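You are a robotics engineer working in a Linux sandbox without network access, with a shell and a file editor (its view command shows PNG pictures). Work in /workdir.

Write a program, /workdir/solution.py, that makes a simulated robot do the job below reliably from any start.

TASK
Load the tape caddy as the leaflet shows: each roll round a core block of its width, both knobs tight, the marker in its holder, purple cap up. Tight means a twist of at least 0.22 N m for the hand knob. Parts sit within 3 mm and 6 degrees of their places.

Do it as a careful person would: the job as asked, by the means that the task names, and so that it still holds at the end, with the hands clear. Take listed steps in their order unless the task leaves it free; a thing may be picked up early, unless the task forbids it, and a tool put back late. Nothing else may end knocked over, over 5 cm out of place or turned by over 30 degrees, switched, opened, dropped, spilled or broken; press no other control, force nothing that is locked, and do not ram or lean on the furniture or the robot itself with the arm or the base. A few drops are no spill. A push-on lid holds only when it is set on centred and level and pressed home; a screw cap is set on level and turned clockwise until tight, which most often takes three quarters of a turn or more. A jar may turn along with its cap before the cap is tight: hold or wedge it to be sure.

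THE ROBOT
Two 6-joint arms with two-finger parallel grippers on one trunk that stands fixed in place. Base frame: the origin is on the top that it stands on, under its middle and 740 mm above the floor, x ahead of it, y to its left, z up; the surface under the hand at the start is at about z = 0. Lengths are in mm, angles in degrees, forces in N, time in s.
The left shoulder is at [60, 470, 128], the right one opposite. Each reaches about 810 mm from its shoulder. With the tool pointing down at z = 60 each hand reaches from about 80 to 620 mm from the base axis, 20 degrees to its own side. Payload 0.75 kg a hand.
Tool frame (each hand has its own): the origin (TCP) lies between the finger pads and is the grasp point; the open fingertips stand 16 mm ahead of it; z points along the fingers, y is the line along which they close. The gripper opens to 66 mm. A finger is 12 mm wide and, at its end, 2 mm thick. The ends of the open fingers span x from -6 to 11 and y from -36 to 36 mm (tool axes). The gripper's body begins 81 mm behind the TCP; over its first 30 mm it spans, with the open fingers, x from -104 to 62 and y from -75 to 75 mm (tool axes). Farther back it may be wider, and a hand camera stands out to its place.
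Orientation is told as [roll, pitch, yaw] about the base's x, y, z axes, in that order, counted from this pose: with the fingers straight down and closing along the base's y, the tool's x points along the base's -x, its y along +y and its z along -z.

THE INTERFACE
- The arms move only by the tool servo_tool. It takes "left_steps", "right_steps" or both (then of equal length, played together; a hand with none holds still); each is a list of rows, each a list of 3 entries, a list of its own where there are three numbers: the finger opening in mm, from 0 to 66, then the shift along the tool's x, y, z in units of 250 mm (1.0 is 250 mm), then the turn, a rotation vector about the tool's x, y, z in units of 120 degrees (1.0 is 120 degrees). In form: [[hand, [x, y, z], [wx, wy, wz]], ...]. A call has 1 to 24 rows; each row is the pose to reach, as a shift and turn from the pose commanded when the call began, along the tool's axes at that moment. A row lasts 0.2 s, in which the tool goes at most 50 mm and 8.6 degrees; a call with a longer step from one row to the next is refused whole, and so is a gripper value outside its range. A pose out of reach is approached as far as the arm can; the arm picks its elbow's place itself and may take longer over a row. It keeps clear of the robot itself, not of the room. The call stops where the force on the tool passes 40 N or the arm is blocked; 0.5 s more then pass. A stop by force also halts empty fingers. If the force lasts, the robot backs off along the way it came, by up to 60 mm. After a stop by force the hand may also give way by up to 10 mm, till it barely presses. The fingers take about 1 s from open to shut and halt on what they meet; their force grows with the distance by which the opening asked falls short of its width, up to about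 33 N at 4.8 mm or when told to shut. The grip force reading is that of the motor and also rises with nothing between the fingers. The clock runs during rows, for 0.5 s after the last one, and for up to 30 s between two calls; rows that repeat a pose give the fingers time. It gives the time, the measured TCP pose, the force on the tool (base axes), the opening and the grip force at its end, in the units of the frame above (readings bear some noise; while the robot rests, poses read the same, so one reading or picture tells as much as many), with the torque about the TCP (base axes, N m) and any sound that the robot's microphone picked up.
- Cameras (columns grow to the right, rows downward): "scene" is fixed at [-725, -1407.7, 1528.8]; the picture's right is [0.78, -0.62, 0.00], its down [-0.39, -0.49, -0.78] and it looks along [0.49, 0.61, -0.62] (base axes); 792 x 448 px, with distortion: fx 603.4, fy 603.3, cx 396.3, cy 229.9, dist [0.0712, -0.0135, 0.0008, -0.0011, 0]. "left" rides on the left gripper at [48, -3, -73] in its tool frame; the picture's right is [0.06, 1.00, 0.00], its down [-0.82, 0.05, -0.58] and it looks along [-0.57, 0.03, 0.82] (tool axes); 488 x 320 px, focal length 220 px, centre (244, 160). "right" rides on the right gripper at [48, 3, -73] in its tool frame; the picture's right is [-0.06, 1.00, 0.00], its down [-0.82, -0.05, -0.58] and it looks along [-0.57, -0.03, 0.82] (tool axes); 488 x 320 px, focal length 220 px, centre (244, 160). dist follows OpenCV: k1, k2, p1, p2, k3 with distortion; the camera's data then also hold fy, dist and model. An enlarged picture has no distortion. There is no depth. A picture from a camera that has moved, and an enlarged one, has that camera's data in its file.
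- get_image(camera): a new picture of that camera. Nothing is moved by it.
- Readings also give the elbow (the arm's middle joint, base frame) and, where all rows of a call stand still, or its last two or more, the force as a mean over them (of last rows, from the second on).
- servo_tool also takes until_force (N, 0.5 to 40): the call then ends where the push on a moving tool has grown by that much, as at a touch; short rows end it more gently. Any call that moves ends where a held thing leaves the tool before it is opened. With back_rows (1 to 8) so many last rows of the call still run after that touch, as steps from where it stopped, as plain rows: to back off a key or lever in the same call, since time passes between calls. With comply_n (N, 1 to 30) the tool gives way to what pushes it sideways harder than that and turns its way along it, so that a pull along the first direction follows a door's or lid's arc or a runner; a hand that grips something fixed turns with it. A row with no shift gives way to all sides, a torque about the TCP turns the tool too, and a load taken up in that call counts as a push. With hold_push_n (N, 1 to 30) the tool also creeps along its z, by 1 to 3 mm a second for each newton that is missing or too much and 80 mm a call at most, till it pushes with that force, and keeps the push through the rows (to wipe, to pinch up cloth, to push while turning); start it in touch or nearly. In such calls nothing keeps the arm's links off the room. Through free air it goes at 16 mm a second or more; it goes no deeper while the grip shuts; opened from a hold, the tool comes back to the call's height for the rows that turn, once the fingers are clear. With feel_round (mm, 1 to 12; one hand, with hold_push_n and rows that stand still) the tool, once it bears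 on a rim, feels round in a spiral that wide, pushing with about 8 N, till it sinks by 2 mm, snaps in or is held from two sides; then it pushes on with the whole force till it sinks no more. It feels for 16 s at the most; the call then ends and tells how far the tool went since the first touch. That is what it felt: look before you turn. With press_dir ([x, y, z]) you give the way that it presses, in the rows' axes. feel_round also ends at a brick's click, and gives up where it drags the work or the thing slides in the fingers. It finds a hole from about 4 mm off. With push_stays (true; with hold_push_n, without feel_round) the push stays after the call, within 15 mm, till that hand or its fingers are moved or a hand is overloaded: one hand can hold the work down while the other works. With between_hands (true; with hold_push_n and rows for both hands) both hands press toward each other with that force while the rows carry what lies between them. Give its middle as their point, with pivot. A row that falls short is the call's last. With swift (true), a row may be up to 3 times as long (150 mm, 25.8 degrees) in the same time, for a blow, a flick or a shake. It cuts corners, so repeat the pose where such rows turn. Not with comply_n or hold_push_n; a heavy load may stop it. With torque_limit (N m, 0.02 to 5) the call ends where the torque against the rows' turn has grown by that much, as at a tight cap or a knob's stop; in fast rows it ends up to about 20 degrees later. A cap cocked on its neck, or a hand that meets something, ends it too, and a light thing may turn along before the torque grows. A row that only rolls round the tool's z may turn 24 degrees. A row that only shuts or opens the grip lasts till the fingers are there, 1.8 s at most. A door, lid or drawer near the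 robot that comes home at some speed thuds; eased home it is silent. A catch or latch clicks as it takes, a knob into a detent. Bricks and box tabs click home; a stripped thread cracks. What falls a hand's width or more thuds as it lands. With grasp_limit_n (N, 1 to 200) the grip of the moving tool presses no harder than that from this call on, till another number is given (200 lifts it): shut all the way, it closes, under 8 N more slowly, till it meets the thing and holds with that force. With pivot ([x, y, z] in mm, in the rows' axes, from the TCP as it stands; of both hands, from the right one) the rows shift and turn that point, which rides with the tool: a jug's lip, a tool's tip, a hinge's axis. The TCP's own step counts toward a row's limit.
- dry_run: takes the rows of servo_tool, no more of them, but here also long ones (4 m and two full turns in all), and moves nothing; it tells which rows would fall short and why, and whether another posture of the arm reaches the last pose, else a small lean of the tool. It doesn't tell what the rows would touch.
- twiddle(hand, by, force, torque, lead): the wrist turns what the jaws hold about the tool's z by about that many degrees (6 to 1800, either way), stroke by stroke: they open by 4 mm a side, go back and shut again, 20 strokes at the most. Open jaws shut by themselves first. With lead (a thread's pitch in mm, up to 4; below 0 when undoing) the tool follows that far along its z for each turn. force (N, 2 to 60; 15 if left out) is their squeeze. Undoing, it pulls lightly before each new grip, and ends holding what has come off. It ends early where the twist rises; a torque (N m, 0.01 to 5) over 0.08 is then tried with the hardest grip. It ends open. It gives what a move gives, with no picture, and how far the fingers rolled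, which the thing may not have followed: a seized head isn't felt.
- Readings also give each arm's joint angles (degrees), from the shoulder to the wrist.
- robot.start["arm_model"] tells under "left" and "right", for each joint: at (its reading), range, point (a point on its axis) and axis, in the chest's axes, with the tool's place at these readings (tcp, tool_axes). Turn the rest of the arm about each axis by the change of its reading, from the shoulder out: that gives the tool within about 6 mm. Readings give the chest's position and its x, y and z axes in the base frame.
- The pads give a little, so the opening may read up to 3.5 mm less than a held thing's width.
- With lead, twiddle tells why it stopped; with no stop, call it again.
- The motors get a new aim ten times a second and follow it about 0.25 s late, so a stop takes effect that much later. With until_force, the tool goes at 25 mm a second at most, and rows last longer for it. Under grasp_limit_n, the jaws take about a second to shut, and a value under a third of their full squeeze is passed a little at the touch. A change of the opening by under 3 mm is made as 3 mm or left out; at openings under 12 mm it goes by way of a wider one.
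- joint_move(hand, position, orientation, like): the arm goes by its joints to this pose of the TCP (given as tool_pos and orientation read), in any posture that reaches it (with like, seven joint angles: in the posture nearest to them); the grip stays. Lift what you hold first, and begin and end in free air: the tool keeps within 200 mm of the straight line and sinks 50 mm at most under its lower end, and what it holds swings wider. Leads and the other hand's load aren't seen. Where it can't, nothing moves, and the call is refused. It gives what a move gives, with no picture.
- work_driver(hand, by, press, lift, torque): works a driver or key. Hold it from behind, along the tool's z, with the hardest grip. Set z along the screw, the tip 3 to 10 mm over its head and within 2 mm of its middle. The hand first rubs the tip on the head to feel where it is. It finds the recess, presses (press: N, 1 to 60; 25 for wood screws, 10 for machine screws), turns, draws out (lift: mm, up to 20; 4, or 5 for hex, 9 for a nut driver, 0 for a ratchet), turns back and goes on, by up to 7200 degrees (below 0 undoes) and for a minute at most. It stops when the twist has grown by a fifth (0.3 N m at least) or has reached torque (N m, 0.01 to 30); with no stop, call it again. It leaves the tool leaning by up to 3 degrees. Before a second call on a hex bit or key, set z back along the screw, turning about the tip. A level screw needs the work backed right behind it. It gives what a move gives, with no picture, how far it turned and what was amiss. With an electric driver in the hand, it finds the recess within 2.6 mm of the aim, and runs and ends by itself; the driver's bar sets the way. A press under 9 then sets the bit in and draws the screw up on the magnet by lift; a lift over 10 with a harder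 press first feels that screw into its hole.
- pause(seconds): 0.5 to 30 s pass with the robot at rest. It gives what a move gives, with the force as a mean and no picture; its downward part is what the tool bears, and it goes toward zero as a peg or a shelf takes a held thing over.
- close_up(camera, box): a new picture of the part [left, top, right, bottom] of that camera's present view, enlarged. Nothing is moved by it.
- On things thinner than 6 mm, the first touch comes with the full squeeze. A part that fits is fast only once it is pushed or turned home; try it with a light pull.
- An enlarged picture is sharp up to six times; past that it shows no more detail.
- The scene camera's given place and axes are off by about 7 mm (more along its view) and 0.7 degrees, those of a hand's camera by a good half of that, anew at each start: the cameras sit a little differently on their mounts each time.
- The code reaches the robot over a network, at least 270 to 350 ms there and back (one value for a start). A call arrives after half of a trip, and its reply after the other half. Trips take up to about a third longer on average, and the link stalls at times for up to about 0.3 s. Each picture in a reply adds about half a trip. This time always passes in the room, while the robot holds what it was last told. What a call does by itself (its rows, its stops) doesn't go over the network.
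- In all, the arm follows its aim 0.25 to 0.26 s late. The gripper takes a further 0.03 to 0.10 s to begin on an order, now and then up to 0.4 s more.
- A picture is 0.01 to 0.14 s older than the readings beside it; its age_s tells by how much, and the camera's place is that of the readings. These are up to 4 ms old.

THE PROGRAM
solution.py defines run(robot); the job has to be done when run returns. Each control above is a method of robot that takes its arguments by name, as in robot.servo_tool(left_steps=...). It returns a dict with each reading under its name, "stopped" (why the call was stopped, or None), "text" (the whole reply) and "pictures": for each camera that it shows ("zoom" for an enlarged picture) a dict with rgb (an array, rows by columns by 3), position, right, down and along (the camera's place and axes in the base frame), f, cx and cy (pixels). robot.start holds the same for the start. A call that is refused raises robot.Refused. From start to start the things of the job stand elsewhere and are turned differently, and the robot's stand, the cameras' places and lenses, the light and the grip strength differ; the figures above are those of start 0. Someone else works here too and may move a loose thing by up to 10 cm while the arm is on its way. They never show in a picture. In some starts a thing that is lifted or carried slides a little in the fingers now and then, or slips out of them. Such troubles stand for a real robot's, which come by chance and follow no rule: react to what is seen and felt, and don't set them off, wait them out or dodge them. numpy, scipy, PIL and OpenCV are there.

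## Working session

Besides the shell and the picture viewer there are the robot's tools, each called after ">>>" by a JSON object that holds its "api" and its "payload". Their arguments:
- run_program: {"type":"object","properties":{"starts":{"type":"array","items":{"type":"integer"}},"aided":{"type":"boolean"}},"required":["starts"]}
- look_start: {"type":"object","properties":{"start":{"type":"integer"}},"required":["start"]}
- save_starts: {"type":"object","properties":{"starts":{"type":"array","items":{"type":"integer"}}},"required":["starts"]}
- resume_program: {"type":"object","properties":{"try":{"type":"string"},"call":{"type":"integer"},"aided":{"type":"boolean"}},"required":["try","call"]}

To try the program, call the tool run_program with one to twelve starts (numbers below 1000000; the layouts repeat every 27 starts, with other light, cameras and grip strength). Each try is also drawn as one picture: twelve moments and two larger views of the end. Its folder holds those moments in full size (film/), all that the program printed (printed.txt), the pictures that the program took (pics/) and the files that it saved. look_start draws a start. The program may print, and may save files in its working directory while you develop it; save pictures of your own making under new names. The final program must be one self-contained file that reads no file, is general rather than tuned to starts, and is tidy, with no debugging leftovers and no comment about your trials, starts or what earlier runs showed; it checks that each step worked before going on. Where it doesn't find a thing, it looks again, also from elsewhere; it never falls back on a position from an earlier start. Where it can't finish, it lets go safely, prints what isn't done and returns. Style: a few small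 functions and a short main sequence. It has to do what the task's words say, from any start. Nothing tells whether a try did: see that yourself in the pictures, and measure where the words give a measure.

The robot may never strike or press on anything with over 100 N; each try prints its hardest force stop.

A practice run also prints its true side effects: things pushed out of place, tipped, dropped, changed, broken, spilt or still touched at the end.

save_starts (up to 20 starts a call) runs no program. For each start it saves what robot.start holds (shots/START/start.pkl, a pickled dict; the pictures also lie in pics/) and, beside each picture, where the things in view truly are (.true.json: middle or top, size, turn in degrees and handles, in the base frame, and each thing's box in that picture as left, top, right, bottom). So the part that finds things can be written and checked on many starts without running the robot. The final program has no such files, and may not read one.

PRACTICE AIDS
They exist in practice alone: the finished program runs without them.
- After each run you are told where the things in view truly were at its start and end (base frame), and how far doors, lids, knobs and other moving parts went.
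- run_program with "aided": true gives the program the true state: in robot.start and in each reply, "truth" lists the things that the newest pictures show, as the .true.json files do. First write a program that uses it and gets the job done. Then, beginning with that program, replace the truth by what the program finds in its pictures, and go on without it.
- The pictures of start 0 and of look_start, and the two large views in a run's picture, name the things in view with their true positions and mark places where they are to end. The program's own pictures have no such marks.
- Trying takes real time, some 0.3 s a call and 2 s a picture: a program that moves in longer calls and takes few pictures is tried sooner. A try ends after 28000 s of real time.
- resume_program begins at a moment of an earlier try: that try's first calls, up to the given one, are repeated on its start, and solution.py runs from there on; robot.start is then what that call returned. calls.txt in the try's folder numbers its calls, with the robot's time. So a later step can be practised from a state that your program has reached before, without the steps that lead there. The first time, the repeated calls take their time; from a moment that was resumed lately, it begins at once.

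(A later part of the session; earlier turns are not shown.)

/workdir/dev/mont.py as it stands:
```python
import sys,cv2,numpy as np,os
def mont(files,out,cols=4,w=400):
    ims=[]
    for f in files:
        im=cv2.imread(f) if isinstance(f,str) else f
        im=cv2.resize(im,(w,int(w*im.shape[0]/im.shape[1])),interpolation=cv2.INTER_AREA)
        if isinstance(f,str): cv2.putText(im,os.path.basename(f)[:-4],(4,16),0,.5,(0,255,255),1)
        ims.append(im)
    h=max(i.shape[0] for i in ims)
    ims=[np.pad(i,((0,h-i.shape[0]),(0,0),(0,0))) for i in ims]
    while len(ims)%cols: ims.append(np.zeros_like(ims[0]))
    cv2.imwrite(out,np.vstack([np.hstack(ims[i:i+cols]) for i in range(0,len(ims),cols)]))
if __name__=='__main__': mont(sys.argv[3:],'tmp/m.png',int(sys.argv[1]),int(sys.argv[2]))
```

>>> {"api": "resume_program", "payload": {"try": "011_start0", "call": 464, "aided": true}}

```text
start 0: the program ran to its end; ended at 1167 s after 190 calls; force stops 0; side effects: none; picture: runs/018_start0/film.png
truly, at the start (base frame, mm): caddy base middle [378.0, 0.0, 72.0], turned -90.0 degrees; thick core block middle [382.0, -480.0, 25.0], turned 97.0 degrees; blue court tape middle [263.0, 240.0, 31.0], turned -90.0 degrees; thin core block middle [446.0, -235.0, 19.0], turned -90.0 degrees; green court tape middle [320.0, 360.0, 19.0], turned -90.0 degrees; thick core block middle [310.0, -235.0, 31.0], turned -90.0 degrees; red court tape middle [453.0, 360.0, 31.0], turned -90.0 degrees; thick core block middle [514.0, -235.0, 31.0], turned -90.0 degrees; orange court tape middle [493.0, 240.0, 31.0], turned -90.0 degrees; thin core block middle [378.0, -235.0, 19.0], turned -90.0 degrees; yellow court tape middle [378.0, 240.0, 19.0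], turned -90.0 degrees; carrying yoke middle [366.0, -318.0, 13.0], turned -4.0 degrees; chalk marker middle [508.0, -380.0, 65.0], turned -90.0 degrees; hand knob middle [155.0, -257.0, 11.0], turned 79.0 degrees; parts tray middle [378.0, -300.0, 13.0], turned -90.0 degrees; parts tray middle [378.0, 300.0, 8.0], turned -90.0 degrees
truly, at the end (base frame, mm): caddy base middle [377.0, -1.0, 72.0], turned -91.0 degrees; thick core block middle [395.0, 73.0, 93.0], turned -92.0 degrees; blue court tape middle [397.0, 73.0, 43.0], turned -125.0 degrees; green court tape middle [394.0, -76.0, 31.0], turned -139.0 degrees; thick core block middle [396.0, 73.0, 43.0], turned -92.0 degrees; red court tape middle [395.0, 73.0, 93.0], turned -150.0 degrees; orange court tape middle [394.0, -75.0, 68.0], turned -136.0 degrees; thin core block middle [394.0, -76.0, 106.0], turned -90.0 degrees; yellow court tape middle [395.0, -75.0, 106.0], turned -92.0 degrees; carrying yoke middle [396.0, -1.0, 128.0], turned 89.0 degrees; chalk marker middle [319.0, 0.0, 77.0], turned -44.0 degrees; hand knob middle [394.0, -76.0, 145.0], turned -128.0 degrees; hand knob middle [395.0, 74.0, 145.0], turned 42.0 degrees; parts tray middle [377.0, -300.0, 13.0], turned -90.0 degrees; parts tray middle [378.0, 300.0, 8.0], turned -90.0 degrees
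```

```bash
cd /workdir; cat runs/018_start0/out.txt | sed -E 's/ +/ /g; s/\[ /[/g' | cut -c1-170 | grep -v -E 'SNAP (regr|bef|sett|low)|feel|confirm'
```

```text
[464 771] SNAP step 11
[466 771] pick right hand knob [146.52 -330.59 22.89] 50.16
[474 784] gap 30.60 33.10
[476 786] regard hand knob 0.91 [-0.39 0.23 0.36 -0.05 -1.56 -0.03] 30.60
[480 796] stopped right stopped in row 9 (right hand): the force on the tool changed by as much as was asked; the commanded pose now l [205.43 -0.08 23.98] [-1.0, -5.4, 0
[486 804] pick left hand knob [204.9 -0.91 23. ] -66.99
[494 817] gap 30.60 32.40
[496 819] regard hand knob 0.88 [-0.42 1.03 1.08 -0.15 -1.26 0.89] 30.60
[500 828] regard hand knob 0.87 [0.47 -0.25 -0.36 0.76 0.67 0.19] 30.60
[500 828] caddy_in 0.83 [0.11 0.06 0.02 0. 0. 0.29]
[502 834] settle [0.29 0.2 -0.13 -0.02 0.07 -0.28]
[506 844] thread 0.72 0.60 [-0.98 0.53 -2.17 -0.52 1.18 -2.18 0.06 0.46 -2.37]
[509 849] knob 0.91 [392.5 73.93 140.92] [-0.87 -1.16 22.59]
[514 862] knob 0.92 [392.59 74.22 140.12] [-1.07 -0.49 23.89]
[519 874] knob 0.94 [392.52 74.32 139.3 ] [-1.64 -0.95 25.38]
[524 886] knob 0.92 [392.29 74.14 138.56] [-2.19 -0.25 24.71]
[529 899] knob 0.93 [392.39 74.39 137.64] [-2.51 -0.41 25.23]
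[534 911] knob 0.95 [392.37 74.4 136.73] [-2.57 -0.47 26.72]
[539 923] knob 0.90 [392.37 74.4 136. ] [-2.06 0.71 28.55]
[541 929] settle [-0.74 -1.28 1.46 -0.26 -0.34 -0.1 ]
[546 941] knob 0.92 [392.16 74.46 135.03] [-0.2 -0.83 20.7 ]
[551 954] knob 0.92 [392.47 74.36 134.35] [-0.82 -0.17 20.58]
[553 958] stopped left stopped in row 7 (left hand): the torque grew by the amount asked; the commanded pose is now the measured one [392.11 74.2 154.67] [4.7, -2.6, 2.0]
[554 960] stopped left stopped in row 5 (left hand): the torque grew by the amount asked; the commanded pose is now the measured one [392.1 74.3 154.65] [2.9, -2.9, 1.5]
[554 960] tight 134.35 [[155.0, -257.0, 11.0], [396.0, 75.0, 145.0]]
[556 963] SNAP step 12
[560 967] pick right hand knob [150.61 -257.95 22.75] 55.21
[568 979] gap 30.60 33.00
[570 981] regard hand knob 0.89 [-0.53 1.53 0.01 -0.34 0.3 0.34] 30.60
[573 988] regard hand knob 0.88 [1.27 -0.41 0.73 0.32 3.06 0.35] 30.60
[573 988] caddy_in 0.83 [-0.7 0.41 0.03 -0. -0. 0.42]
[575 994] settle [0.93 0.15 -0.37 0.15 -0.01 -0. ]
[576 996] settle [0.23 -0.05 -0.55 -0.07 0.04 0.11]
[580 1007] thread 0.99 0.72 [-0.91 -0.59 -2.72 -1.27 0.44 -3.01 -0.2 0.51 -3.06]
[583 1012] knob 0.93 [392.11 -76.52 140.28] [1.86 0.78 21.54]
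[588 1024] knob 0.89 [391.93 -76.73 139.53] [2.79 0.98 21.68]
[593 1036] knob 0.92 [391.43 -76.96 139. ] [2.19 0.98 21.75]
[598 1049] knob 0.92 [391.51 -76.93 137.47] [1.34 0.46 25.6 ]
[603 1061] knob 0.91 [391.19 -76.85 136.8 ] [1.71 1.79 26.94]
[608 1074] knob 0.91 [391.58 -77.05 136.55] [1.63 1.58 30.26]
[610 1079] settle [0.43 -0.33 0.25 -0.21 -0.13 -0.14]
[615 1091] knob 0.88 [391.64 -77.27 136.09] [1.5 0.36 22.8 ]
[620 1103] knob 0.88 [390. -77.93 135.32] [0.86 1. 23.78]
[625 1115] knob 0.90 [389.95 -77.82 134.35] [0.78 1.22 25.14]
[627 1120] stopped right stopped in row 6 (right hand): the torque grew by the amount asked; the commanded pose is now the measured one [389.85 -77.11 159.6 ] [1.5, 3.3, 
[628 1121] stopped right stopped in row 5 (right hand): the torque grew by the amount asked; the commanded pose is now the measured one [389.86 -77. 159.6 ] [1.9, 3.2, 1.
[628 1121] tight 134.35 [[394.0, -76.0, 145.0], [395.0, 74.0, 145.0]]
[630 1124] SNAP step 13
[632 1124] pick right marker [505.28 -380.36 116.08] 15.01
[639 1138] gap 18.00 33.00
[641 1140] regard marker 0.76 [-1.77 0.27 1.29 0.3 -0.66 -0.07] 18.00
[645 1149] regard marker 0.76 [1.09 -0.03 -0.34 -0.12 0.12 0.03] 18.00
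[645 1149] caddy_in 0.91 [-2.14 -0.48 0.02 0. -0. -0.21]
[647 1154] settle [-0.36 -0.21 0.14 -0.06 0.12 -0.21]
[652 1162] caddy_in 0.77 [-0.17 0.35 0.02 -0. -0. 0.13]
[652 1162] placed marker 0.73 [0.05 0.15 4.25 1.1 -0.43 0. ]
```

```bash
cd /workdir && R=runs/018_start0/ov; ls runs/018_start0/film | tail -3; python3 dev/mont.py 2 900 $R/0641_regard.jpg $R/0645_regard.jpg $R/0652_placed.jpg $R/0608_knob.jpg
```

```text
09_1117s.png
10_1117s.png
11_1167s.png
```

View /workdir/tmp/m.png

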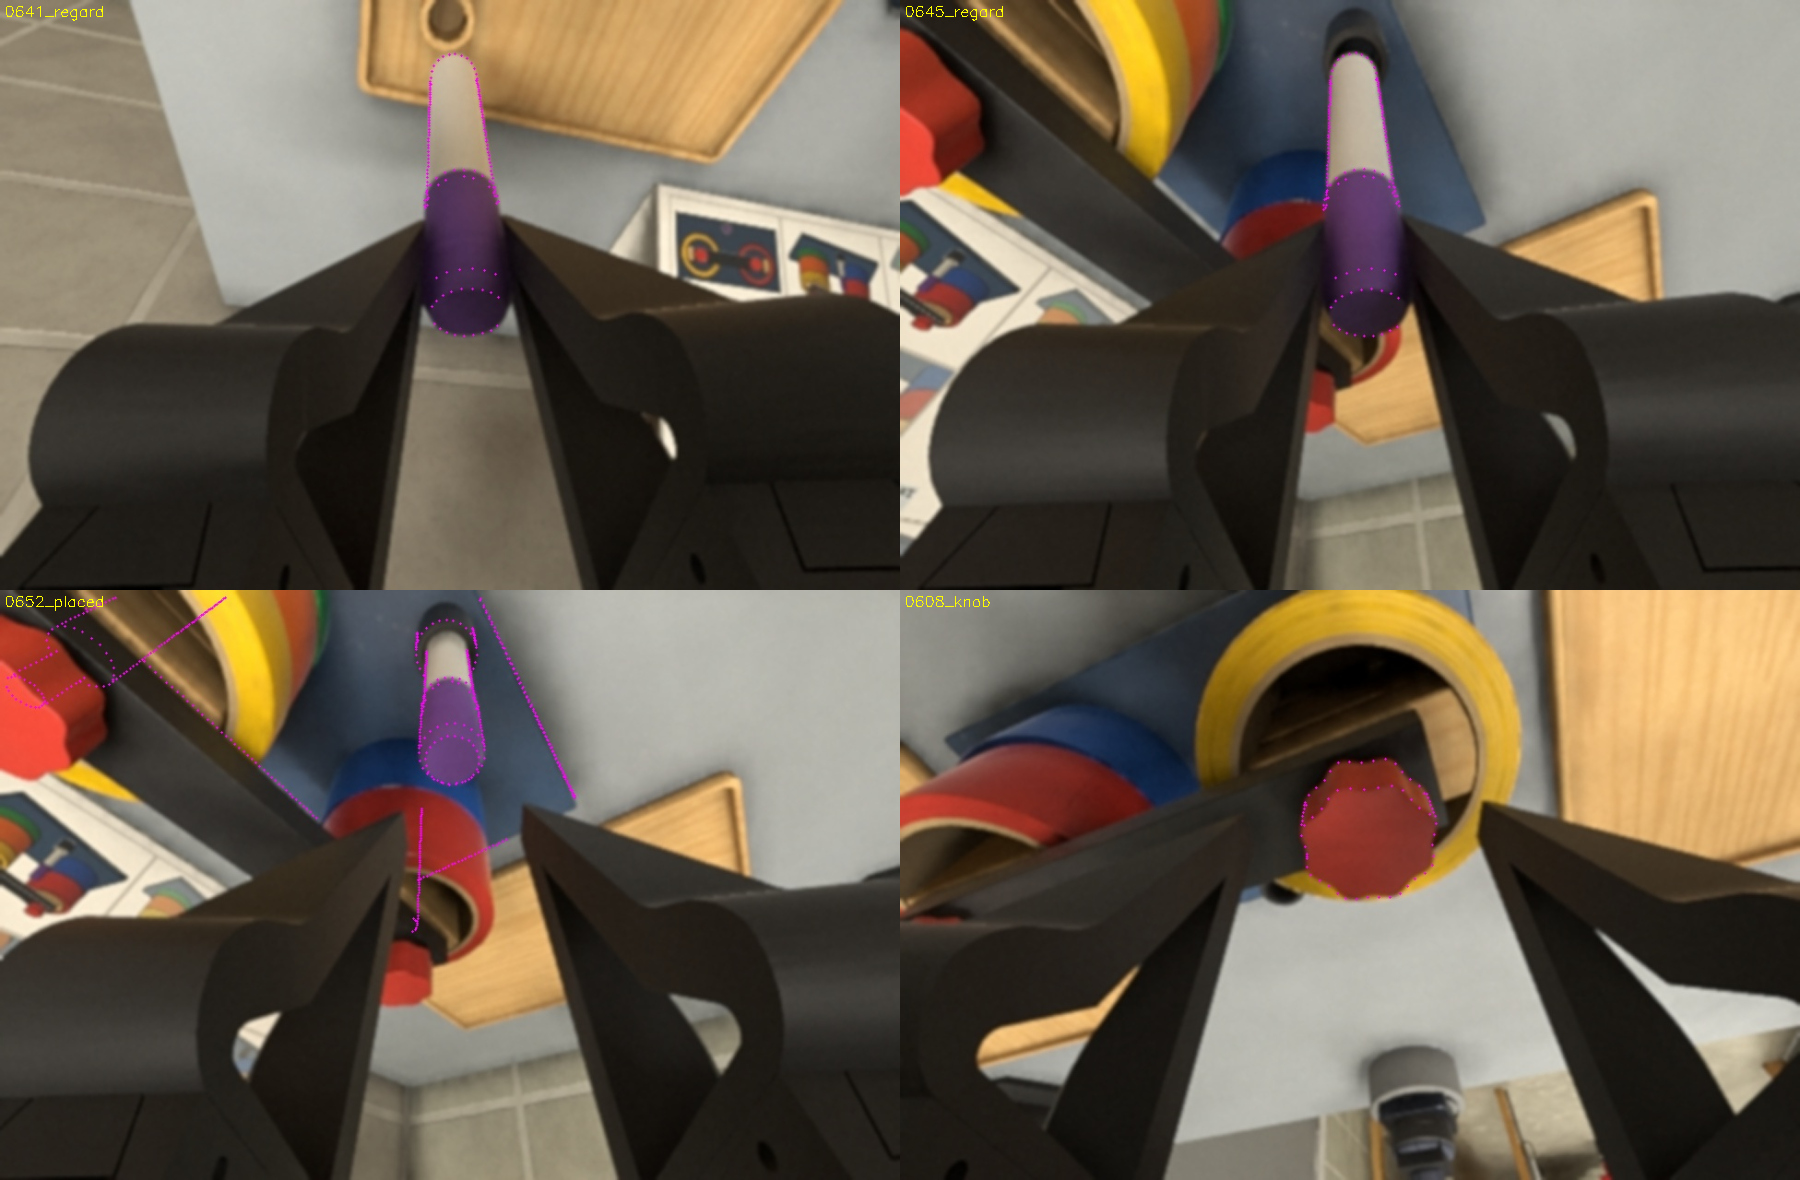

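```bash
cd /workdir && ls && wc -l src/*.py && cat src/a_head.py src/b_models.py src/c_vision.py
```

```text
bak
dev
pics
runs
shots
solution.py
src
start0
tmp
  103 src/a_head.py
   75 src/b_models.py
  127 src/c_vision.py
   86 src/d_search.py
  174 src/e_arm.py
   73 src/f_calib.py
  187 src/g_scene.py
  249 src/h_handle.py
   71 src/i_job.py
 1145 total
"""Load the tape caddy as its leaflet shows.

Every part has a wire model that is matched to the edges in the hand cameras' pictures.
The arms' reading errors are first calibrated on the caddy. Each arm reaches only its own
rod, so a part for the far rod is handed over by way of a free spot on the table.
Lengths are in mm, poses are 4 x 4 matrices, small motions are twists (shift, rotation vector).
"""
import cv2
import numpy as np
from scipy.spatial import ConvexHull
from scipy.spatial.transform import Rotation

DEG = np.pi / 180


class Trouble(Exception):
    """A step did not work out."""


# ---------------------------------------------------------------- geometry

def pose(x=0.0, y=0.0, z=0.0, yaw=0.0, pitch=0.0, roll=0.0):
    T = np.eye(4)
    T[:3, :3] = Rotation.from_euler("xyz", [roll, pitch, yaw], degrees=True).as_matrix()
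    T[:3, 3] = x, y, z
    return T


DOWN = pose(pitch=180)
inv = np.linalg.inv


def apply(T, points):
    return np.asarray(points, float) @ T[:3, :3].T + T[:3, 3]


def nudged(T, twist):
    """T, shifted and turned about its own origin along the base's axes."""
    out = T.copy()
    out[:3, :3] = Rotation.from_rotvec(twist[3:]).as_matrix() @ T[:3, :3]
    out[:3, 3] += twist[:3]
    return out


def twist_to(T, goal):
    return np.r_[goal[:3, 3] - T[:3, 3], Rotation.from_matrix(goal[:3, :3] @ T[:3, :3].T).as_rotvec()]


def raised(T, height):
    return nudged(T, np.r_[0, 0, height, 0, 0, 0])


def turn_about(point, axis, angle):
    T = nudged(np.eye(4), np.r_[0, 0, 0, axis * angle])
    T[:3, 3] = point - T[:3, :3] @ point
    return T


def yaw_of(T):
    return np.arctan2(T[1, 0], T[0, 0]) / DEG


def tilt_of(T):
    return np.arccos(np.clip(T[2, 2], -1, 1)) / DEG


def wrapped(angle, period=360):
    return (angle + period / 2) % period - period / 2


def spread(sideways, up, tilt, yaw):
    """Standard deviations of a twist, from mm and degrees."""
    return np.array([sideways, sideways, up, tilt * DEG, tilt * DEG, yaw * DEG])


def circle(radius, x=0.0, y=0.0, lobes=0.0):
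    a = np.arange(64) * np.pi / 32
    r = radius + lobes * np.cos(8 * a)
    return np.c_[x + r * np.cos(a), y + r * np.sin(a)]


def rectangle(a, b):
    return np.array([[a, b], [-a, b], [-a, -b], [a, -b]], float)


def flatted_disc(radius, half_width):
    a = np.linspace(-1, 1, 9) * np.arcsin(half_width / radius)
    arc = radius * np.c_[np.cos(a), np.sin(a)]
    return np.vstack([arc, -arc])


def at_height(outline, z):
    return np.c_[outline, np.full(len(outline), z)]


def trace(outline, z, step=3.0):
    """Evenly spaced points along a closed outline, and the steps between them."""
    closed = at_height(np.vstack([outline, outline[:1]]), z)
    run = np.r_[0, np.cumsum(np.linalg.norm(np.diff(closed, axis=0), axis=1))]
    marks = np.linspace(0, run[-1], max(24, int(run[-1] / step)) + 1)
    ends = np.stack([np.interp(marks, run, c) for c in closed.T], 1)
    return (ends[1:] + ends[:-1]) / 2, np.diff(ends, axis=0)


# ---------------------------------------------------------------- the parts

class Shape:
    """Upright prisms (outline, foot, top) and further rims (outline, height); the first prism is the main one."""

    def __init__(self, name, prisms, rims=(), period=0, colour=None):
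        self.name, self.prisms, self.period, self.colour = name, prisms, period, colour
        self.outline, _, self.top = prisms[0]
        self.radius = np.linalg.norm(self.outline, axis=1).max()
        self.rims = [(outline, top) for outline, _, top in prisms] + list(rims)
        self.points, self.steps = (np.vstack(v) for v in zip(*(trace(*rim) for rim in self.rims)))
        self.hulls = [self.planes(*prism) for prism in prisms]
        rim = trace(self.outline, self.top, 6)[0]
        self.cloud = np.vstack([self.points] + [rim * [k, k, 1] for k in (0.75, 0.5, 0.25)])

    @staticmethod
    def planes(outline, foot, top):
        sides = ConvexHull(outline[::max(1, len(outline) // 32)]).equations
        return np.vstack([np.insert(sides, 2, 0, axis=1), [0, 0, 1, -top], [0, 0, -1, foot]])

    def edges(self, eye):
        """Points on the rims and on the upright contours as seen from eye, with the steps along them."""
        points, steps = [self.points], [self.steps]
        for outline, foot, top in self.prisms:
            side, sight = np.roll(outline, -1, 0) - outline, eye[:2] - outline
            facing = side[:, 1] * sight[:, 0] > side[:, 0] * sight[:, 1]
            heights = np.arange(top - 2, foot + 2, -2.0)
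            for corner in outline[facing != np.roll(facing, 1)]:
                points.append(np.c_[np.tile(corner, (len(heights), 1)), heights])
                steps.append(np.tile([0, 0, 2.0], (len(heights), 1)))
        return np.vstack(points), np.vstack(steps)


class Part:
    def __init__(self, shape, where):
        self.shape, self.pose = shape, where


def block(name, height):
    return Shape(name, [(flatted_disc(36.5, 16.8), 0, height - 0.4)], [(circle(8.3), height)], 180, WOOD)


def roll(name, diameter, height, colour):
    rims = [(circle(40.7), height - 0.2), (circle(37.9), height - 0.2)]
    return Shape(name, [(circle(diameter / 2 - 0.2), 0, height - 0.5)], rims, 0, colour)


def tray():
    shape = Shape("tray", [(rectangle(124, 179), 0, 14)], period=180, colour=WOOD)
    walls = [rectangle(3, 180) + (x, 0) for x in (-122, 122)] + [rectangle(125, 3) + (0, y) for y in (-177, 177)]
    shape.hulls, shape.cloud = [shape.planes(wall, 0, 14.5) for wall in walls], shape.points
    return shape


ROD_X, ROD_Y, HOLDER_X = 18.1, 75.0, -58.0
TRAY_FLOOR, PLATE_TOP, HOLDER_TOP, SHOULDER_TOP, YOKE_TOP, STUD_TOP = 6.0, 18.0, 47.0, 121.0, 135.0, 143.0

WOOD = (208, 166, 108)
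CADDY = Shape("caddy", [(rectangle(79.5, 139.5), 0, 16.7), (circle(13.7, HOLDER_X), 17, 46.7)]
              + [(circle(radius, ROD_X, y), foot, top) for y in (-ROD_Y, ROD_Y)
                 for radius, foot, top in ((7.9, 17, 118.8), (3.7, 121, 142.1))],
              [(rectangle(79.5, 139.5), 2.5)], 180, (75, 100, 135))
TRAY = tray()
THICK, THIN = block("thick core block", 50), block("thin core block", 25)
BLUE, GREEN = roll("blue tape", 102, 50, (64, 98, 168)), roll("green tape", 104, 25, (54, 130, 68))
RED, ORANGE = roll("red tape", 98, 50, (175, 62, 50)), roll("orange tape", 100, 50, (215, 110, 36))
YELLOW = roll("yellow tape", 102, 25, (212, 170, 36))
YOKE = Shape("yoke", [(rectangle(96.8, 15.9), 0, 13.6)], [(circle(4.6, x), 14) for x in (-ROD_Y, ROD_Y)], 180, (75, 75, 75))
STAR = circle(16.1, lobes=1.05)
KNOB = Shape("hand knob", [(STAR, 4.8, 21)], [(STAR, 4.8)], 45, (205, 85, 77))
MARKER = Shape("marker", [(circle(7.8), 114.5, 118), (circle(9.75), 80, 114.5), (circle(9.1), 0, 82)],
               [(circle(9.75), 80), (circle(9.1), 0)], 0, (120, 74, 156))
ROLLS = (BLUE, GREEN, RED, ORANGE, YELLOW)


# ---------------------------------------------------------------- pictures

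FINGER = ((16, 6, 3), (-10, 13, 11), (-45, 25, 22), (-75, 25, 24))  # z, half width, thickness
PAD_X = 2.5


def finger_hulls(gap, margin):
    """The two fingers as bounding planes in the tool frame."""
    hulls = []
    for side in (-1, 1):
        corners = [(PAD_X + x, side * (gap / 2 + y), z) for z, half, thick in FINGER for x in (-half, half) for y in (0, thick)]
        hulls.append(ConvexHull(corners).equations - [0, 0, 0, margin])
    return hulls


def behind(points, eye, hull):
    """Which points does a convex body hide from eye?"""
    outside = hull[:, :3] @ points.T + hull[:, 3:]
    rate = hull[:, :3] @ eye[:, None] + hull[:, 3:] - outside
    crossing = -outside / np.where(np.abs(rate) < 1e-9, 1e-9, rate)
    return np.where(rate < 0, crossing, 0).max(0) < np.where(rate >= 0, crossing, 1).min(0)


class View:
    """One picture of a hand camera, with the arm's readings at that moment."""

    def __init__(self, arm, picture):
        self.arm, self.joints, self.read_tool, self.gap = arm, arm.joints(), arm.read_tool(), arm.gap()
        self.image = cv2.GaussianBlur(picture["rgb"].astype(np.float32), (0, 0), 0.7)
        self.focal, self.centre = picture["f"], np.array([picture["cx"], picture["cy"]]) - 0.5
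        u, _, vt = np.linalg.svd(np.array([picture[k] for k in ("right", "down", "along")]).T)
        camera = pose(*picture["position"])
        camera[:3, :3] = u @ vt
        self.mount = inv(self.read_tool) @ camera
        self.update()

    def update(self):
        self.tool = self.arm.bend(self.joints) @ self.read_tool
        self.camera = self.tool @ nudged(self.mount, self.arm.errors[MOUNT])
        self.fingers = finger_hulls(self.gap, self.arm.doubt)

    def project(self, points):
        local = apply(inv(self.camera), points)
        depth = np.maximum(local[..., 2], 1e-3)
        return self.centre + self.focal * local[..., :2] / depth[..., None], depth

    def sample(self, pixels):
        return cv2.remap(self.image, pixels.astype(np.float32), None, cv2.INTER_LINEAR, borderMode=cv2.BORDER_REPLICATE)

    def shows(self, points, parts=()):
        """Which points lie in the picture, hidden neither by a finger nor by one of the parts?"""
        pixels, depth = self.project(points)
        seen = (depth > 15) & (pixels > 3).all(1) & (pixels < np.array(self.image.shape[1::-1]) - 4).all(1)
        hulls = [hull @ inv(self.tool) for hull in self.fingers]
        hulls += [hull @ inv(part.pose) + [0, 0, 0, 0.7] for part in parts for hull in part.shape.hulls]
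        for hull in hulls:
            if seen.any():
                seen[seen] = ~behind(points[seen], self.camera[:3, 3], hull)
        return seen


def nearest_edges(view, pixels, normals, reach):
    """The offset (pixels) and clearness (0 to 1) of the likeliest edge across each model point."""
    offsets = np.arange(-np.ceil(reach) - 1.5, np.ceil(reach) + 1.6, 0.5)
    line = pixels[:, None] + offsets[:, None] * normals[:, None]
    along = np.c_[-normals[:, 1], normals[:, 0]][:, None]
    left, middle, right = (view.sample(line + k * along) for k in (-1.5, 0, 1.5))
    colour = (left + middle + right) / 3
    slope = np.linalg.norm(colour[:, 2:] - colour[:, :-2], axis=2)
    askew = np.linalg.norm(left - right, axis=2)[:, 1:-1] / 3
    contrast = ((slope - askew) / (colour.mean(2)[:, 1:-1] + 40))[:, 1:-1]
    peak = (slope[:, 1:-1] >= slope[:, 2:]) & (slope[:, 1:-1] > slope[:, :-2])
    merit = peak * np.sqrt(np.clip(contrast, 0, 0.2)) * np.exp(-(offsets[2:-2] / reach) ** 2)
    row, best = np.arange(len(pixels)), merit.argmax(1)
    a, b, c = (slope[row, best + k] for k in range(3))
    offset = offsets[best + 2] + np.clip(0.25 * (a - c) / np.minimum(a - 2 * b + c, -1e-6), -0.5, 0.5)
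    return offset, np.clip((contrast[row, best] - 0.012) / 0.04, 0, 1) * peak[row, best]


def edge_evidence(view, part, others, reach):
    """Normal equations for a twist of the part, the length of its edges in view and how much of that matches."""
    points, steps = part.shape.edges(apply(inv(part.pose), view.camera[:3, 3]))
    points, steps = apply(part.pose, points), steps @ part.pose[:3, :3].T
    seen = view.shows(points, [part] + [other for other in others if other is not part])
    if seen.sum() < 8:
        return np.zeros((6, 6)), np.zeros(6), 0.0, 0.0
    points, steps = points[seen], steps[seen]
    pixels, depth = view.project(points)
    tangents = view.project(points + steps)[0] - pixels
    length = np.linalg.norm(tangents, axis=1) + 1e-9
    normals = np.c_[tangents[:, 1], -tangents[:, 0]] / length[:, None]
    scale = view.focal / depth
    reach = np.clip(reach * np.median(scale), 2, 30)
    offset, clearness = nearest_edges(view, pixels, normals, reach)
    pull = np.c_[normals, -(normals * (pixels - view.centre)).sum(1) / view.focal] * scale[:, None]
    pull = pull @ view.camera[:3, :3].T
    rows = np.c_[pull, np.cross(points - part.pose[:3, 3], pull)]
    noise = np.hypot(0.5, 0.25 * scale)
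    share = np.minimum(length / 6, 1)
    weight = share * clearness / noise ** 2 / (1 + (offset / np.maximum(noise, reach / 3)) ** 2)
    matched = share @ (np.sqrt(clearness) * (np.abs(offset) < 2 * noise))
    return rows.T @ (weight[:, None] * rows), rows.T @ (weight * offset), share.sum(), matched


def softened(view, part, H, g):
    """The normal equations, allowing for what calibration leaves of the camera's error."""
    lever = np.eye(6)
    lever[:3, 3:] = np.cross(np.eye(3), part.pose[:3, 3] - view.camera[:3, 3]).T
    slack = inv(np.eye(6) + H @ lever @ np.diag(spread(0.3, 0.3, 0.08, 0.08) ** 2) @ lever.T)
    return slack @ H, slack @ g


def fit(part, views, others, prior, reaches=(6, 4, 2.5, 1.5, 1, 1)):
    """Move the part onto its edges in the views; gives the share of its edges that then match."""
    start, stiffness = part.pose, np.diag(prior ** -2.0)
    if not part.shape.period:
        stiffness[5, 5] = 1e8
    for reach in reaches:
        H, g, seen, matched = stiffness, stiffness @ twist_to(part.pose, start), 0.0, 0.0
        for view in views:
            h, pull, length, good = edge_evidence(view, part, others, reach)
            h, pull = softened(view, part, h, pull)
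            H, g, seen, matched = H + h, g + pull, seen + length, matched + good
        part.pose = nudged(part.pose, np.linalg.solve(H, g))
    return matched / (seen + 3)
```

```bash
cd /workdir && cat src/d_search.py src/e_arm.py src/f_calib.py
```

```text
# ---------------------------------------------------------------- finding things

def likeness(colours, reference):
    """1 for the reference's tint, falling to 0 for other tints, whatever the brightness."""
    tint = [np.asarray(c) / (np.max(c, axis=-1, keepdims=True) + 1) for c in (colours, reference)]
    return np.exp(-((tint[0] - tint[1]) ** 2).sum(-1) / 0.25 ** 2)


def face_points(shape):
    """Points on the top face of a shape."""
    rim = trace(shape.outline, shape.top)[0]
    rim = rim[::max(1, len(rim) // 24)]
    return rim * [0.9, 0.9, 1] if shape in ROLLS else rim * [0.7, 0.7, 1]


def plan_maps(views, grid, colour, cell):
    """Over a grid of points: edge strength in eight directions, and likeness to a colour."""
    maps, count = np.zeros((9,) + grid.shape[:2], np.float32), np.full(grid.shape[:2], 0.5, np.float32)
    for view in views:
        near = np.abs(grid[..., :2] - view.camera[:2, 3]).max(2) < 1.3 * view.camera[2, 3] + 30
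        if min(near.any(0).sum(), near.any(1).sum()) < 4:
            continue
        box = tuple(slice(index.min(), index.max() + 1) for index in np.nonzero(near))
        coarse = grid[box][::2, ::2]
        seen = view.shows(coarse.reshape(-1, 3)).reshape(coarse.shape[:2])
        seen = cv2.resize(seen.astype(np.uint8), grid[box].shape[1::-1], interpolation=cv2.INTER_NEAREST) > 0
        plan = cv2.GaussianBlur(view.sample(view.project(grid[box])[0]), (0, 0), 0.8)
        dx, dy = (slope[seen].T for slope in np.gradient(plan, axis=(0, 1)))
        slopes = np.array([((dx * np.cos(a) + dy * np.sin(a)) ** 2).sum(0) for a in np.arange(8) * np.pi / 8])
        slopes /= np.maximum(slopes.max(0), (0.02 * cell * (plan[seen].mean(1) + 40)) ** 2)
        maps[:, box[0], box[1]][:, seen] += np.vstack([slopes - np.roll(slopes, 4, axis=0), likeness(plan[seen], colour)])
        count[box] += seen
    return maps / count


def candidates(views, shape, area, level, count):
    """The likeliest poses of a shape within area (x and y from, to), where level(points) is the surface's height."""
    cell, radius = 4.0 if shape.radius > 100 else 2.0, shape.radius
    pad = int(radius / cell) + 2
    axes = [np.arange(low - pad * cell, high + pad * cell, cell) for low, high in (area[:2], area[2:])]
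    grid = np.stack(np.meshgrid(*axes, [0.0], indexing="ij"), -1)[:, :, 0]
    grid[..., 2] = level(grid) + shape.top
    maps, grid = plan_maps(views, grid, shape.colour, cell), grid[pad:-pad, pad:-pad]
    on_top, face = np.flatnonzero(np.abs(shape.points[:, 2] - shape.top) < 1.5), face_points(shape)
    on_top, size = on_top[::max(1, len(on_top) // 70)], grid.shape[:2]
    best, best_yaw = np.full(size, -9.0), np.zeros(size)
    for yaw in np.arange(0, shape.period or 1, 1.5 * cell / radius / DEG) - shape.period / 2:
        T, score = pose(yaw=yaw), np.zeros(size, np.float32)
        steps = apply(T, shape.steps[on_top])
        directions = np.round(np.arctan2(steps[:, 0], -steps[:, 1]) / np.pi * 8).astype(int) % 8
        for layers, points, weight in ((directions, shape.points[on_top], 1.0), ([8] * len(face), face, 0.6)):
            for layer, (i, j) in zip(layers, np.round(apply(T, points)[:, :2] / cell).astype(int) + pad):
                score += maps[layer, i:i + size[0], j:j + size[1]] * np.float32(weight / len(points))
        best_yaw[score > best] = yaw
        best = np.maximum(best, score)
    found = []
    for _ in range(count):
        at = np.unravel_index(best.argmax(), size)
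        found.append(pose(*grid[at][:2], grid[at][2] - shape.top, best_yaw[at]))
        best[np.linalg.norm(grid[..., :2] - grid[at][:2], axis=2) < 20] = -9
    return found


def face_colour(views, part, others):
    """The median colour of the part's top face, or None where no view shows it."""
    points = apply(part.pose, face_points(part.shape))
    colours = [view.sample(view.project(points)[0][None])[0][view.shows(points, others)] for view in views]
    return np.median(np.vstack(colours), axis=0) if sum(map(len, colours)) >= 6 else None



def rating(part, views, others):
    """Fit a standing part to the views and tell how well its edges and its colour agree with them."""
    match = fit(part, views, others, spread(6, 0.3, 0.05, 10), (7, 4, 2.5, 1.5, 1))
    colour = face_colour(views, part, others)
    return 0.0 if colour is None else match * likeness(colour, part.shape.colour) ** 0.25


def best_fit(part, views, others, prior, starts):
    """Fit the part from the first start, or from another one that matches clearly better."""
    tries = [Part(part.shape, T) for T in starts]
    matches = [fit(probe, views, others, prior) for probe in tries]
    best = np.argmax(matches) if max(matches) > matches[0] + 0.04 else 0
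    part.pose = tries[best].pose
    return matches[best]

# ---------------------------------------------------------------- the arms

OPEN = 66.0
JOINTS = [0, 1, 3, 4, 5, 6]
OFFSETS, SAG, MOUNT = slice(0, 6), slice(6, 8), slice(8, 14)
ERROR_SPREAD = np.r_[np.full(6, 2 * DEG), 0.5 * DEG, 0.5 * DEG, spread(3, 3, 0.4, 0.4)]


class Link:
    """The robot's controls, with the latest readings kept."""

    def __init__(self, robot):
        self.robot, self.state = robot, robot.start

    def call(self, control, **arguments):
        try:
            reply = getattr(self.robot, control)(**arguments)
        except self.robot.Refused as refusal:
            raise Trouble(f"{control} was refused: {refusal}") from refusal
        if "left_tool_pos" in reply:
            self.state = reply
        return reply


class Arm:
    def __init__(self, link, name):
        self.link, self.name = link, name
        self.side = 1 if name == "left" else -1
        self.model = link.robot.start["arm_model"][name]
        self.chest = np.array(link.robot.start["chest position"])
        self.errors = np.zeros(14)  # joint offsets, sag of shoulder and elbow, camera mount
        self.doubt = 6.0            # how far the fingers may be from where the camera expects them
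        self.asked_gap, self.held, self.grip = OPEN, None, None

    def read(self, key):
        return self.link.state[f"{self.name}_{key}"]

    def joints(self):
        return np.array(self.read("joint angles"))[JOINTS]

    def gap(self):
        return self.read("finger_gap")

    def read_tool(self):
        return pose(*self.read("tool_pos"), *self.read("orientation")[::-1]) @ DOWN

    def chain(self, joints):
        """A point on each joint's axis, the axes and the tool's pose at these joint angles."""
        T, points, axes = pose(*self.chest), [], []
        for j, angle in zip(JOINTS, joints):
            point, axis = np.array(self.model["point"][j]), np.array(self.model["axis"][j])
            points.append(apply(T, point))
            axes.append(T[:3, :3] @ axis)
            T = T @ turn_about(point, axis, (angle - self.model["at"][j]) * DEG)
        tool = pose(*self.model["tcp"])
        tool[:3, :3] = np.array(self.model["tool_axes"]).T
        return np.array(points), np.array(axes), T @ tool

    def error_angles(self, points, axes):
        """How each joint's true angle depends on the offsets and the sag."""
        table = np.eye(6, 8)
        for k, j in enumerate((1, 2)):
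            table[j, 6 + k] = np.cross(points[4] - points[j], [0, 0, -1]) @ axes[j] / 500
        return table

    def bend(self, joints):
        """The motion that takes a pose as read to the true one."""
        points, axes, _ = self.chain(joints)
        T = np.eye(4)
        for point, axis, angle in zip(points, axes, self.error_angles(points, axes) @ self.errors[:8]):
            T = T @ turn_about(point, axis, angle)
        return T

    def tool(self):
        return self.bend(self.joints()) @ self.read_tool()

    def bearing(self, T):
        """The direction from the shoulder to T."""
        way = T[:3, 3] - self.chest - self.model["point"][0]
        return np.arctan2(way[1], way[0]) / DEG

    def look(self):
        return View(self, self.link.call("get_image", camera=self.name)["pictures"][self.name])

    def rates(self, joints):
        """The tool's twist for a turn of each joint by one radian."""
        points, axes, tool = self.chain(joints)
        return np.vstack([np.cross(axes, tool[:3, 3] - points).T, axes.T])

    def rows(self, poses):
        """The rows that lead through these true poses."""
        joints, read, rows = self.joints(), self.read_tool(), []
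        remainder, scale = inv(self.chain(joints)[2]) @ read, spread(1, 1, 0.3, 0.3)
        for T in poses:
            miss = twist_to(self.bend(joints) @ self.chain(joints)[2] @ remainder, T) / scale
            rates = self.rates(joints) / scale[:, None]
            joints = joints + np.linalg.solve(rates.T @ rates + 200 * np.eye(6), rates.T @ miss) / DEG
            twist = twist_to(np.eye(4), inv(self.bend(joints) @ read) @ T) / spread(250, 250, 120, 120)
            rows.append([self.asked_gap, *twist.round(6).reshape(2, 3).tolist()])
        return {f"{self.name}_steps": rows}

    def command(self, control, **arguments):
        reply = self.link.call(control, **arguments)
        if self.held:
            self.held.pose = self.tool() @ self.grip
        if reply["stopped"]: note("stopped", self.name, reply["stopped"][:110].replace("the force on the tool changed by as much as was asked; the commanded pose now lies","TOUCH"), self.tool()[:3, 3], self.read("ft_force"))  #DBG
        return reply

    def follow(self, poses, **options):
        """Gives why the arm was stopped on its way through the poses, or None."""
        return self.command("servo_tool", **self.rows(poses), **options)["stopped"]

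    def jaws(self, gap):
        self.asked_gap = float(np.clip(gap, 0, OPEN))
        self.follow([self.tool()] * 2)

    def roll(self, angle, rows, **options):
        """Turn the hand about its own axis, clockwise as it looks; True if the torque limit ended the turn."""
        steps = [[self.asked_gap, [0, 0, 0], [0, 0, angle * (k + 1) / rows / 120]] for k in range(rows)]
        return "torque" in (self.command("servo_tool", **{f"{self.name}_steps": steps}, **options)["stopped"] or "")

    def path(self, start, goal, step=40.0, turn=7.6):
        """Poses on the straight way to goal; the wrist turns the way round that its joint allows."""
        first, last = (wrapped(yaw_of(T @ DOWN) + 40 * self.side) for T in (start, goal))
        rest = twist_to(start, nudged(goal, np.r_[0, 0, 0, 0, 0, (first - last) * DEG]))
        angle = np.hypot(last - first, np.linalg.norm(rest[3:]) / DEG)
        count = int(max(np.linalg.norm(rest[:3]) / step, angle / turn)) + 1
        return [nudged(nudged(start, t * rest), np.r_[0, 0, 0, 0, 0, t * (last - first) * DEG])
                for t in np.arange(1, count + 1) / count]

    def glide(self, poses):
        if stopped := self.follow(poses):
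            raise Trouble(f"the {self.name} arm was stopped: {stopped}")

    def move(self, goal, step=40.0):
        while len(poses := self.path(self.tool(), goal, step)) > 23:
            self.glide(poses[:20])
            if np.linalg.norm(twist_to(self.tool(), poses[19]) / spread(60, 60, 20, 20)) > 1:
                raise Trouble(f"the {self.name} arm fell short")
        self.glide(poses + poses[-1:])

    def rise(self, height):
        self.move(raised(self.tool(), height), step=15)

    def feel(self, goal, within=1.5):
        """Go slowly down to goal, but not on past a second touch; gives how far above it the hand then is."""
        touches = 0
        for _ in range(4):
            start = self.tool()
            step = max(4.0, np.linalg.norm(twist_to(start, goal)[:3]) / 22)
            touches += bool(self.follow(self.path(start, goal, step), until_force=11 + 4 * touches))
            short = self.tool()[2, 3] - goal[2, 3]
            note("feel", twist_to(self.tool(), goal) / spread(1, 1, 1, 1), self.read("ft_force"))  #DBG
            if touches == 2 or short < within + 3 * touches:
                break
        return short

    def settle(self, goal, within=0.7, tries=8):
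        """Come to goal with every joint moving as it will on the way down, so that friction is taken up."""
        rates = self.rates(self.joints())
        sinking = np.linalg.lstsq(rates, [0, 0, -1, 0, 0, 0], rcond=None)[0] / DEG
        back = -rates @ (np.where(sinking < -0.02, -1, 1) * [0.6, 2.2, 1.8, 1.0, 1.3, 1.0] * DEG)
        back[2] = max(back[2], 18)
        for attempt in range(tries):
            error = twist_to(self.tool(), goal if attempt else raised(goal, 14))
            if attempt > 1: note("  settle", error / spread(1, 1, 1, 1))  #DBG
            if attempt > 1 and (np.abs(error) < spread(within, 2.5, 0.6, 0.5 * within + 0.1)).all():
                break
            aim = nudged(self.tool(), error * (1 if attempt < 3 else 0.7))
            self.glide([nudged(aim, back * k) for k in (0.7, 1, 1, 0.7, 0.4, 0.2, 0, 0)])

    def reaches(self, goal):
        return "fall short" not in self.link.call("dry_run", **self.rows(self.path(self.tool(), goal, 100, 20)))["text"]

# ---------------------------------------------------------------- calibration

CADDY_AREA = (270, 510, -120, 120)


def camera_rates(view, origin):
    """The camera's twist about origin for a change in each of its arm's errors."""
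    points, axes, _ = view.arm.chain(view.joints)
    joints = np.vstack([np.cross(axes, origin - points).T, axes.T]) @ view.arm.error_angles(points, axes)
    tool = view.tool[:3, :3]
    mount = np.block([[tool, np.cross(tool.T, origin - view.camera[:3, 3]).T], [np.zeros((3, 3)), tool]])
    return np.hstack([joints, mount])


def adjust(arms, views, parts, evidence):
    """One least-squares step for the arms' errors and the places of parts that stand level."""
    first = {arm: 14 * k for k, arm in enumerate(arms)}
    first.update({part: 14 * len(arms) + 3 * k for k, part in enumerate(parts)})
    stiffness = np.r_[np.tile(ERROR_SPREAD, len(arms)), np.tile([100, 100, 0.2], len(parts))] ** -2.0
    H = np.diag(stiffness)
    g = -stiffness * np.concatenate([arm.errors for arm in arms] + [np.zeros(3 * len(parts))])
    level = np.eye(6)[:, [0, 1, 5]]
    for view in views:
        for part in parts:
            h, pull = evidence(view, part)
            rates = np.hstack([-camera_rates(view, part.pose[:3, 3]), level])
            at = np.r_[first[view.arm] + np.arange(14), first[part] + np.arange(3)]
            H[np.ix_(at, at)] += rates.T @ h @ rates
            g[at] += rates.T @ pull
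    step = np.linalg.solve(H, g)
    for arm in arms:
        arm.errors = arm.errors + step[first[arm]:][:14]
    for part in parts:
        part.pose = nudged(part.pose, level @ step[first[part]:][:3])
    for view in views:
        view.update()


def refine(arms, views, parts, reaches):
    """Adjust the arms' errors and the parts' places to the edges in all views."""
    for reach in reaches:
        adjust(arms, views, parts, lambda view, part: softened(view, part, *edge_evidence(view, part, parts, reach)[:2]))


def caddy_as_seen(view):
    """The caddy's pose in the camera's frame, from this picture alone, or None."""
    tries = [Part(CADDY, T) for T in candidates([view], CADDY, CADDY_AREA, lambda grid: 0, 4)]
    matches = [fit(part, [view], [], spread(30, 20, 5, 8), (25, 18, 12, 8, 5, 3, 2, 1.5, 1)) for part in tries]
    return inv(view.camera) @ tries[np.argmax(matches)].pose if max(matches) > 0.7 else None


def calibrate(arms, views):
    """Find the caddy and the arms' errors together; None if too few views show it."""
    sights = {view: T for view in views if (T := caddy_as_seen(view)) is not None}
    if min(sum(view.arm is arm for view in sights) for arm in arms) < 3:
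        return None
    seen = [view.camera @ T for view, T in sights.items()]
    caddy = Part(CADDY, pose(*np.median([T[:2, 3] for T in seen], axis=0), 0, np.median([yaw_of(T) for T in seen])))

    def evidence(view, part):
        miss, sigma = twist_to(part.pose, view.camera @ sights[view]), spread(1.5, 1.5, 0.7, 0.4)
        h = np.diag(sigma ** -2.0) / (1 + ((miss / sigma) ** 2).sum() / 20)
        return h, h @ miss

    for _ in range(8):
        adjust(arms, list(sights), [caddy], evidence)
    for view in views:
        view.update()
    refine(arms, views, [caddy], (6, 4, 2.5, 1.5, 1, 1))
    for arm in arms:
        arm.doubt = 2.0
    return caddy
```

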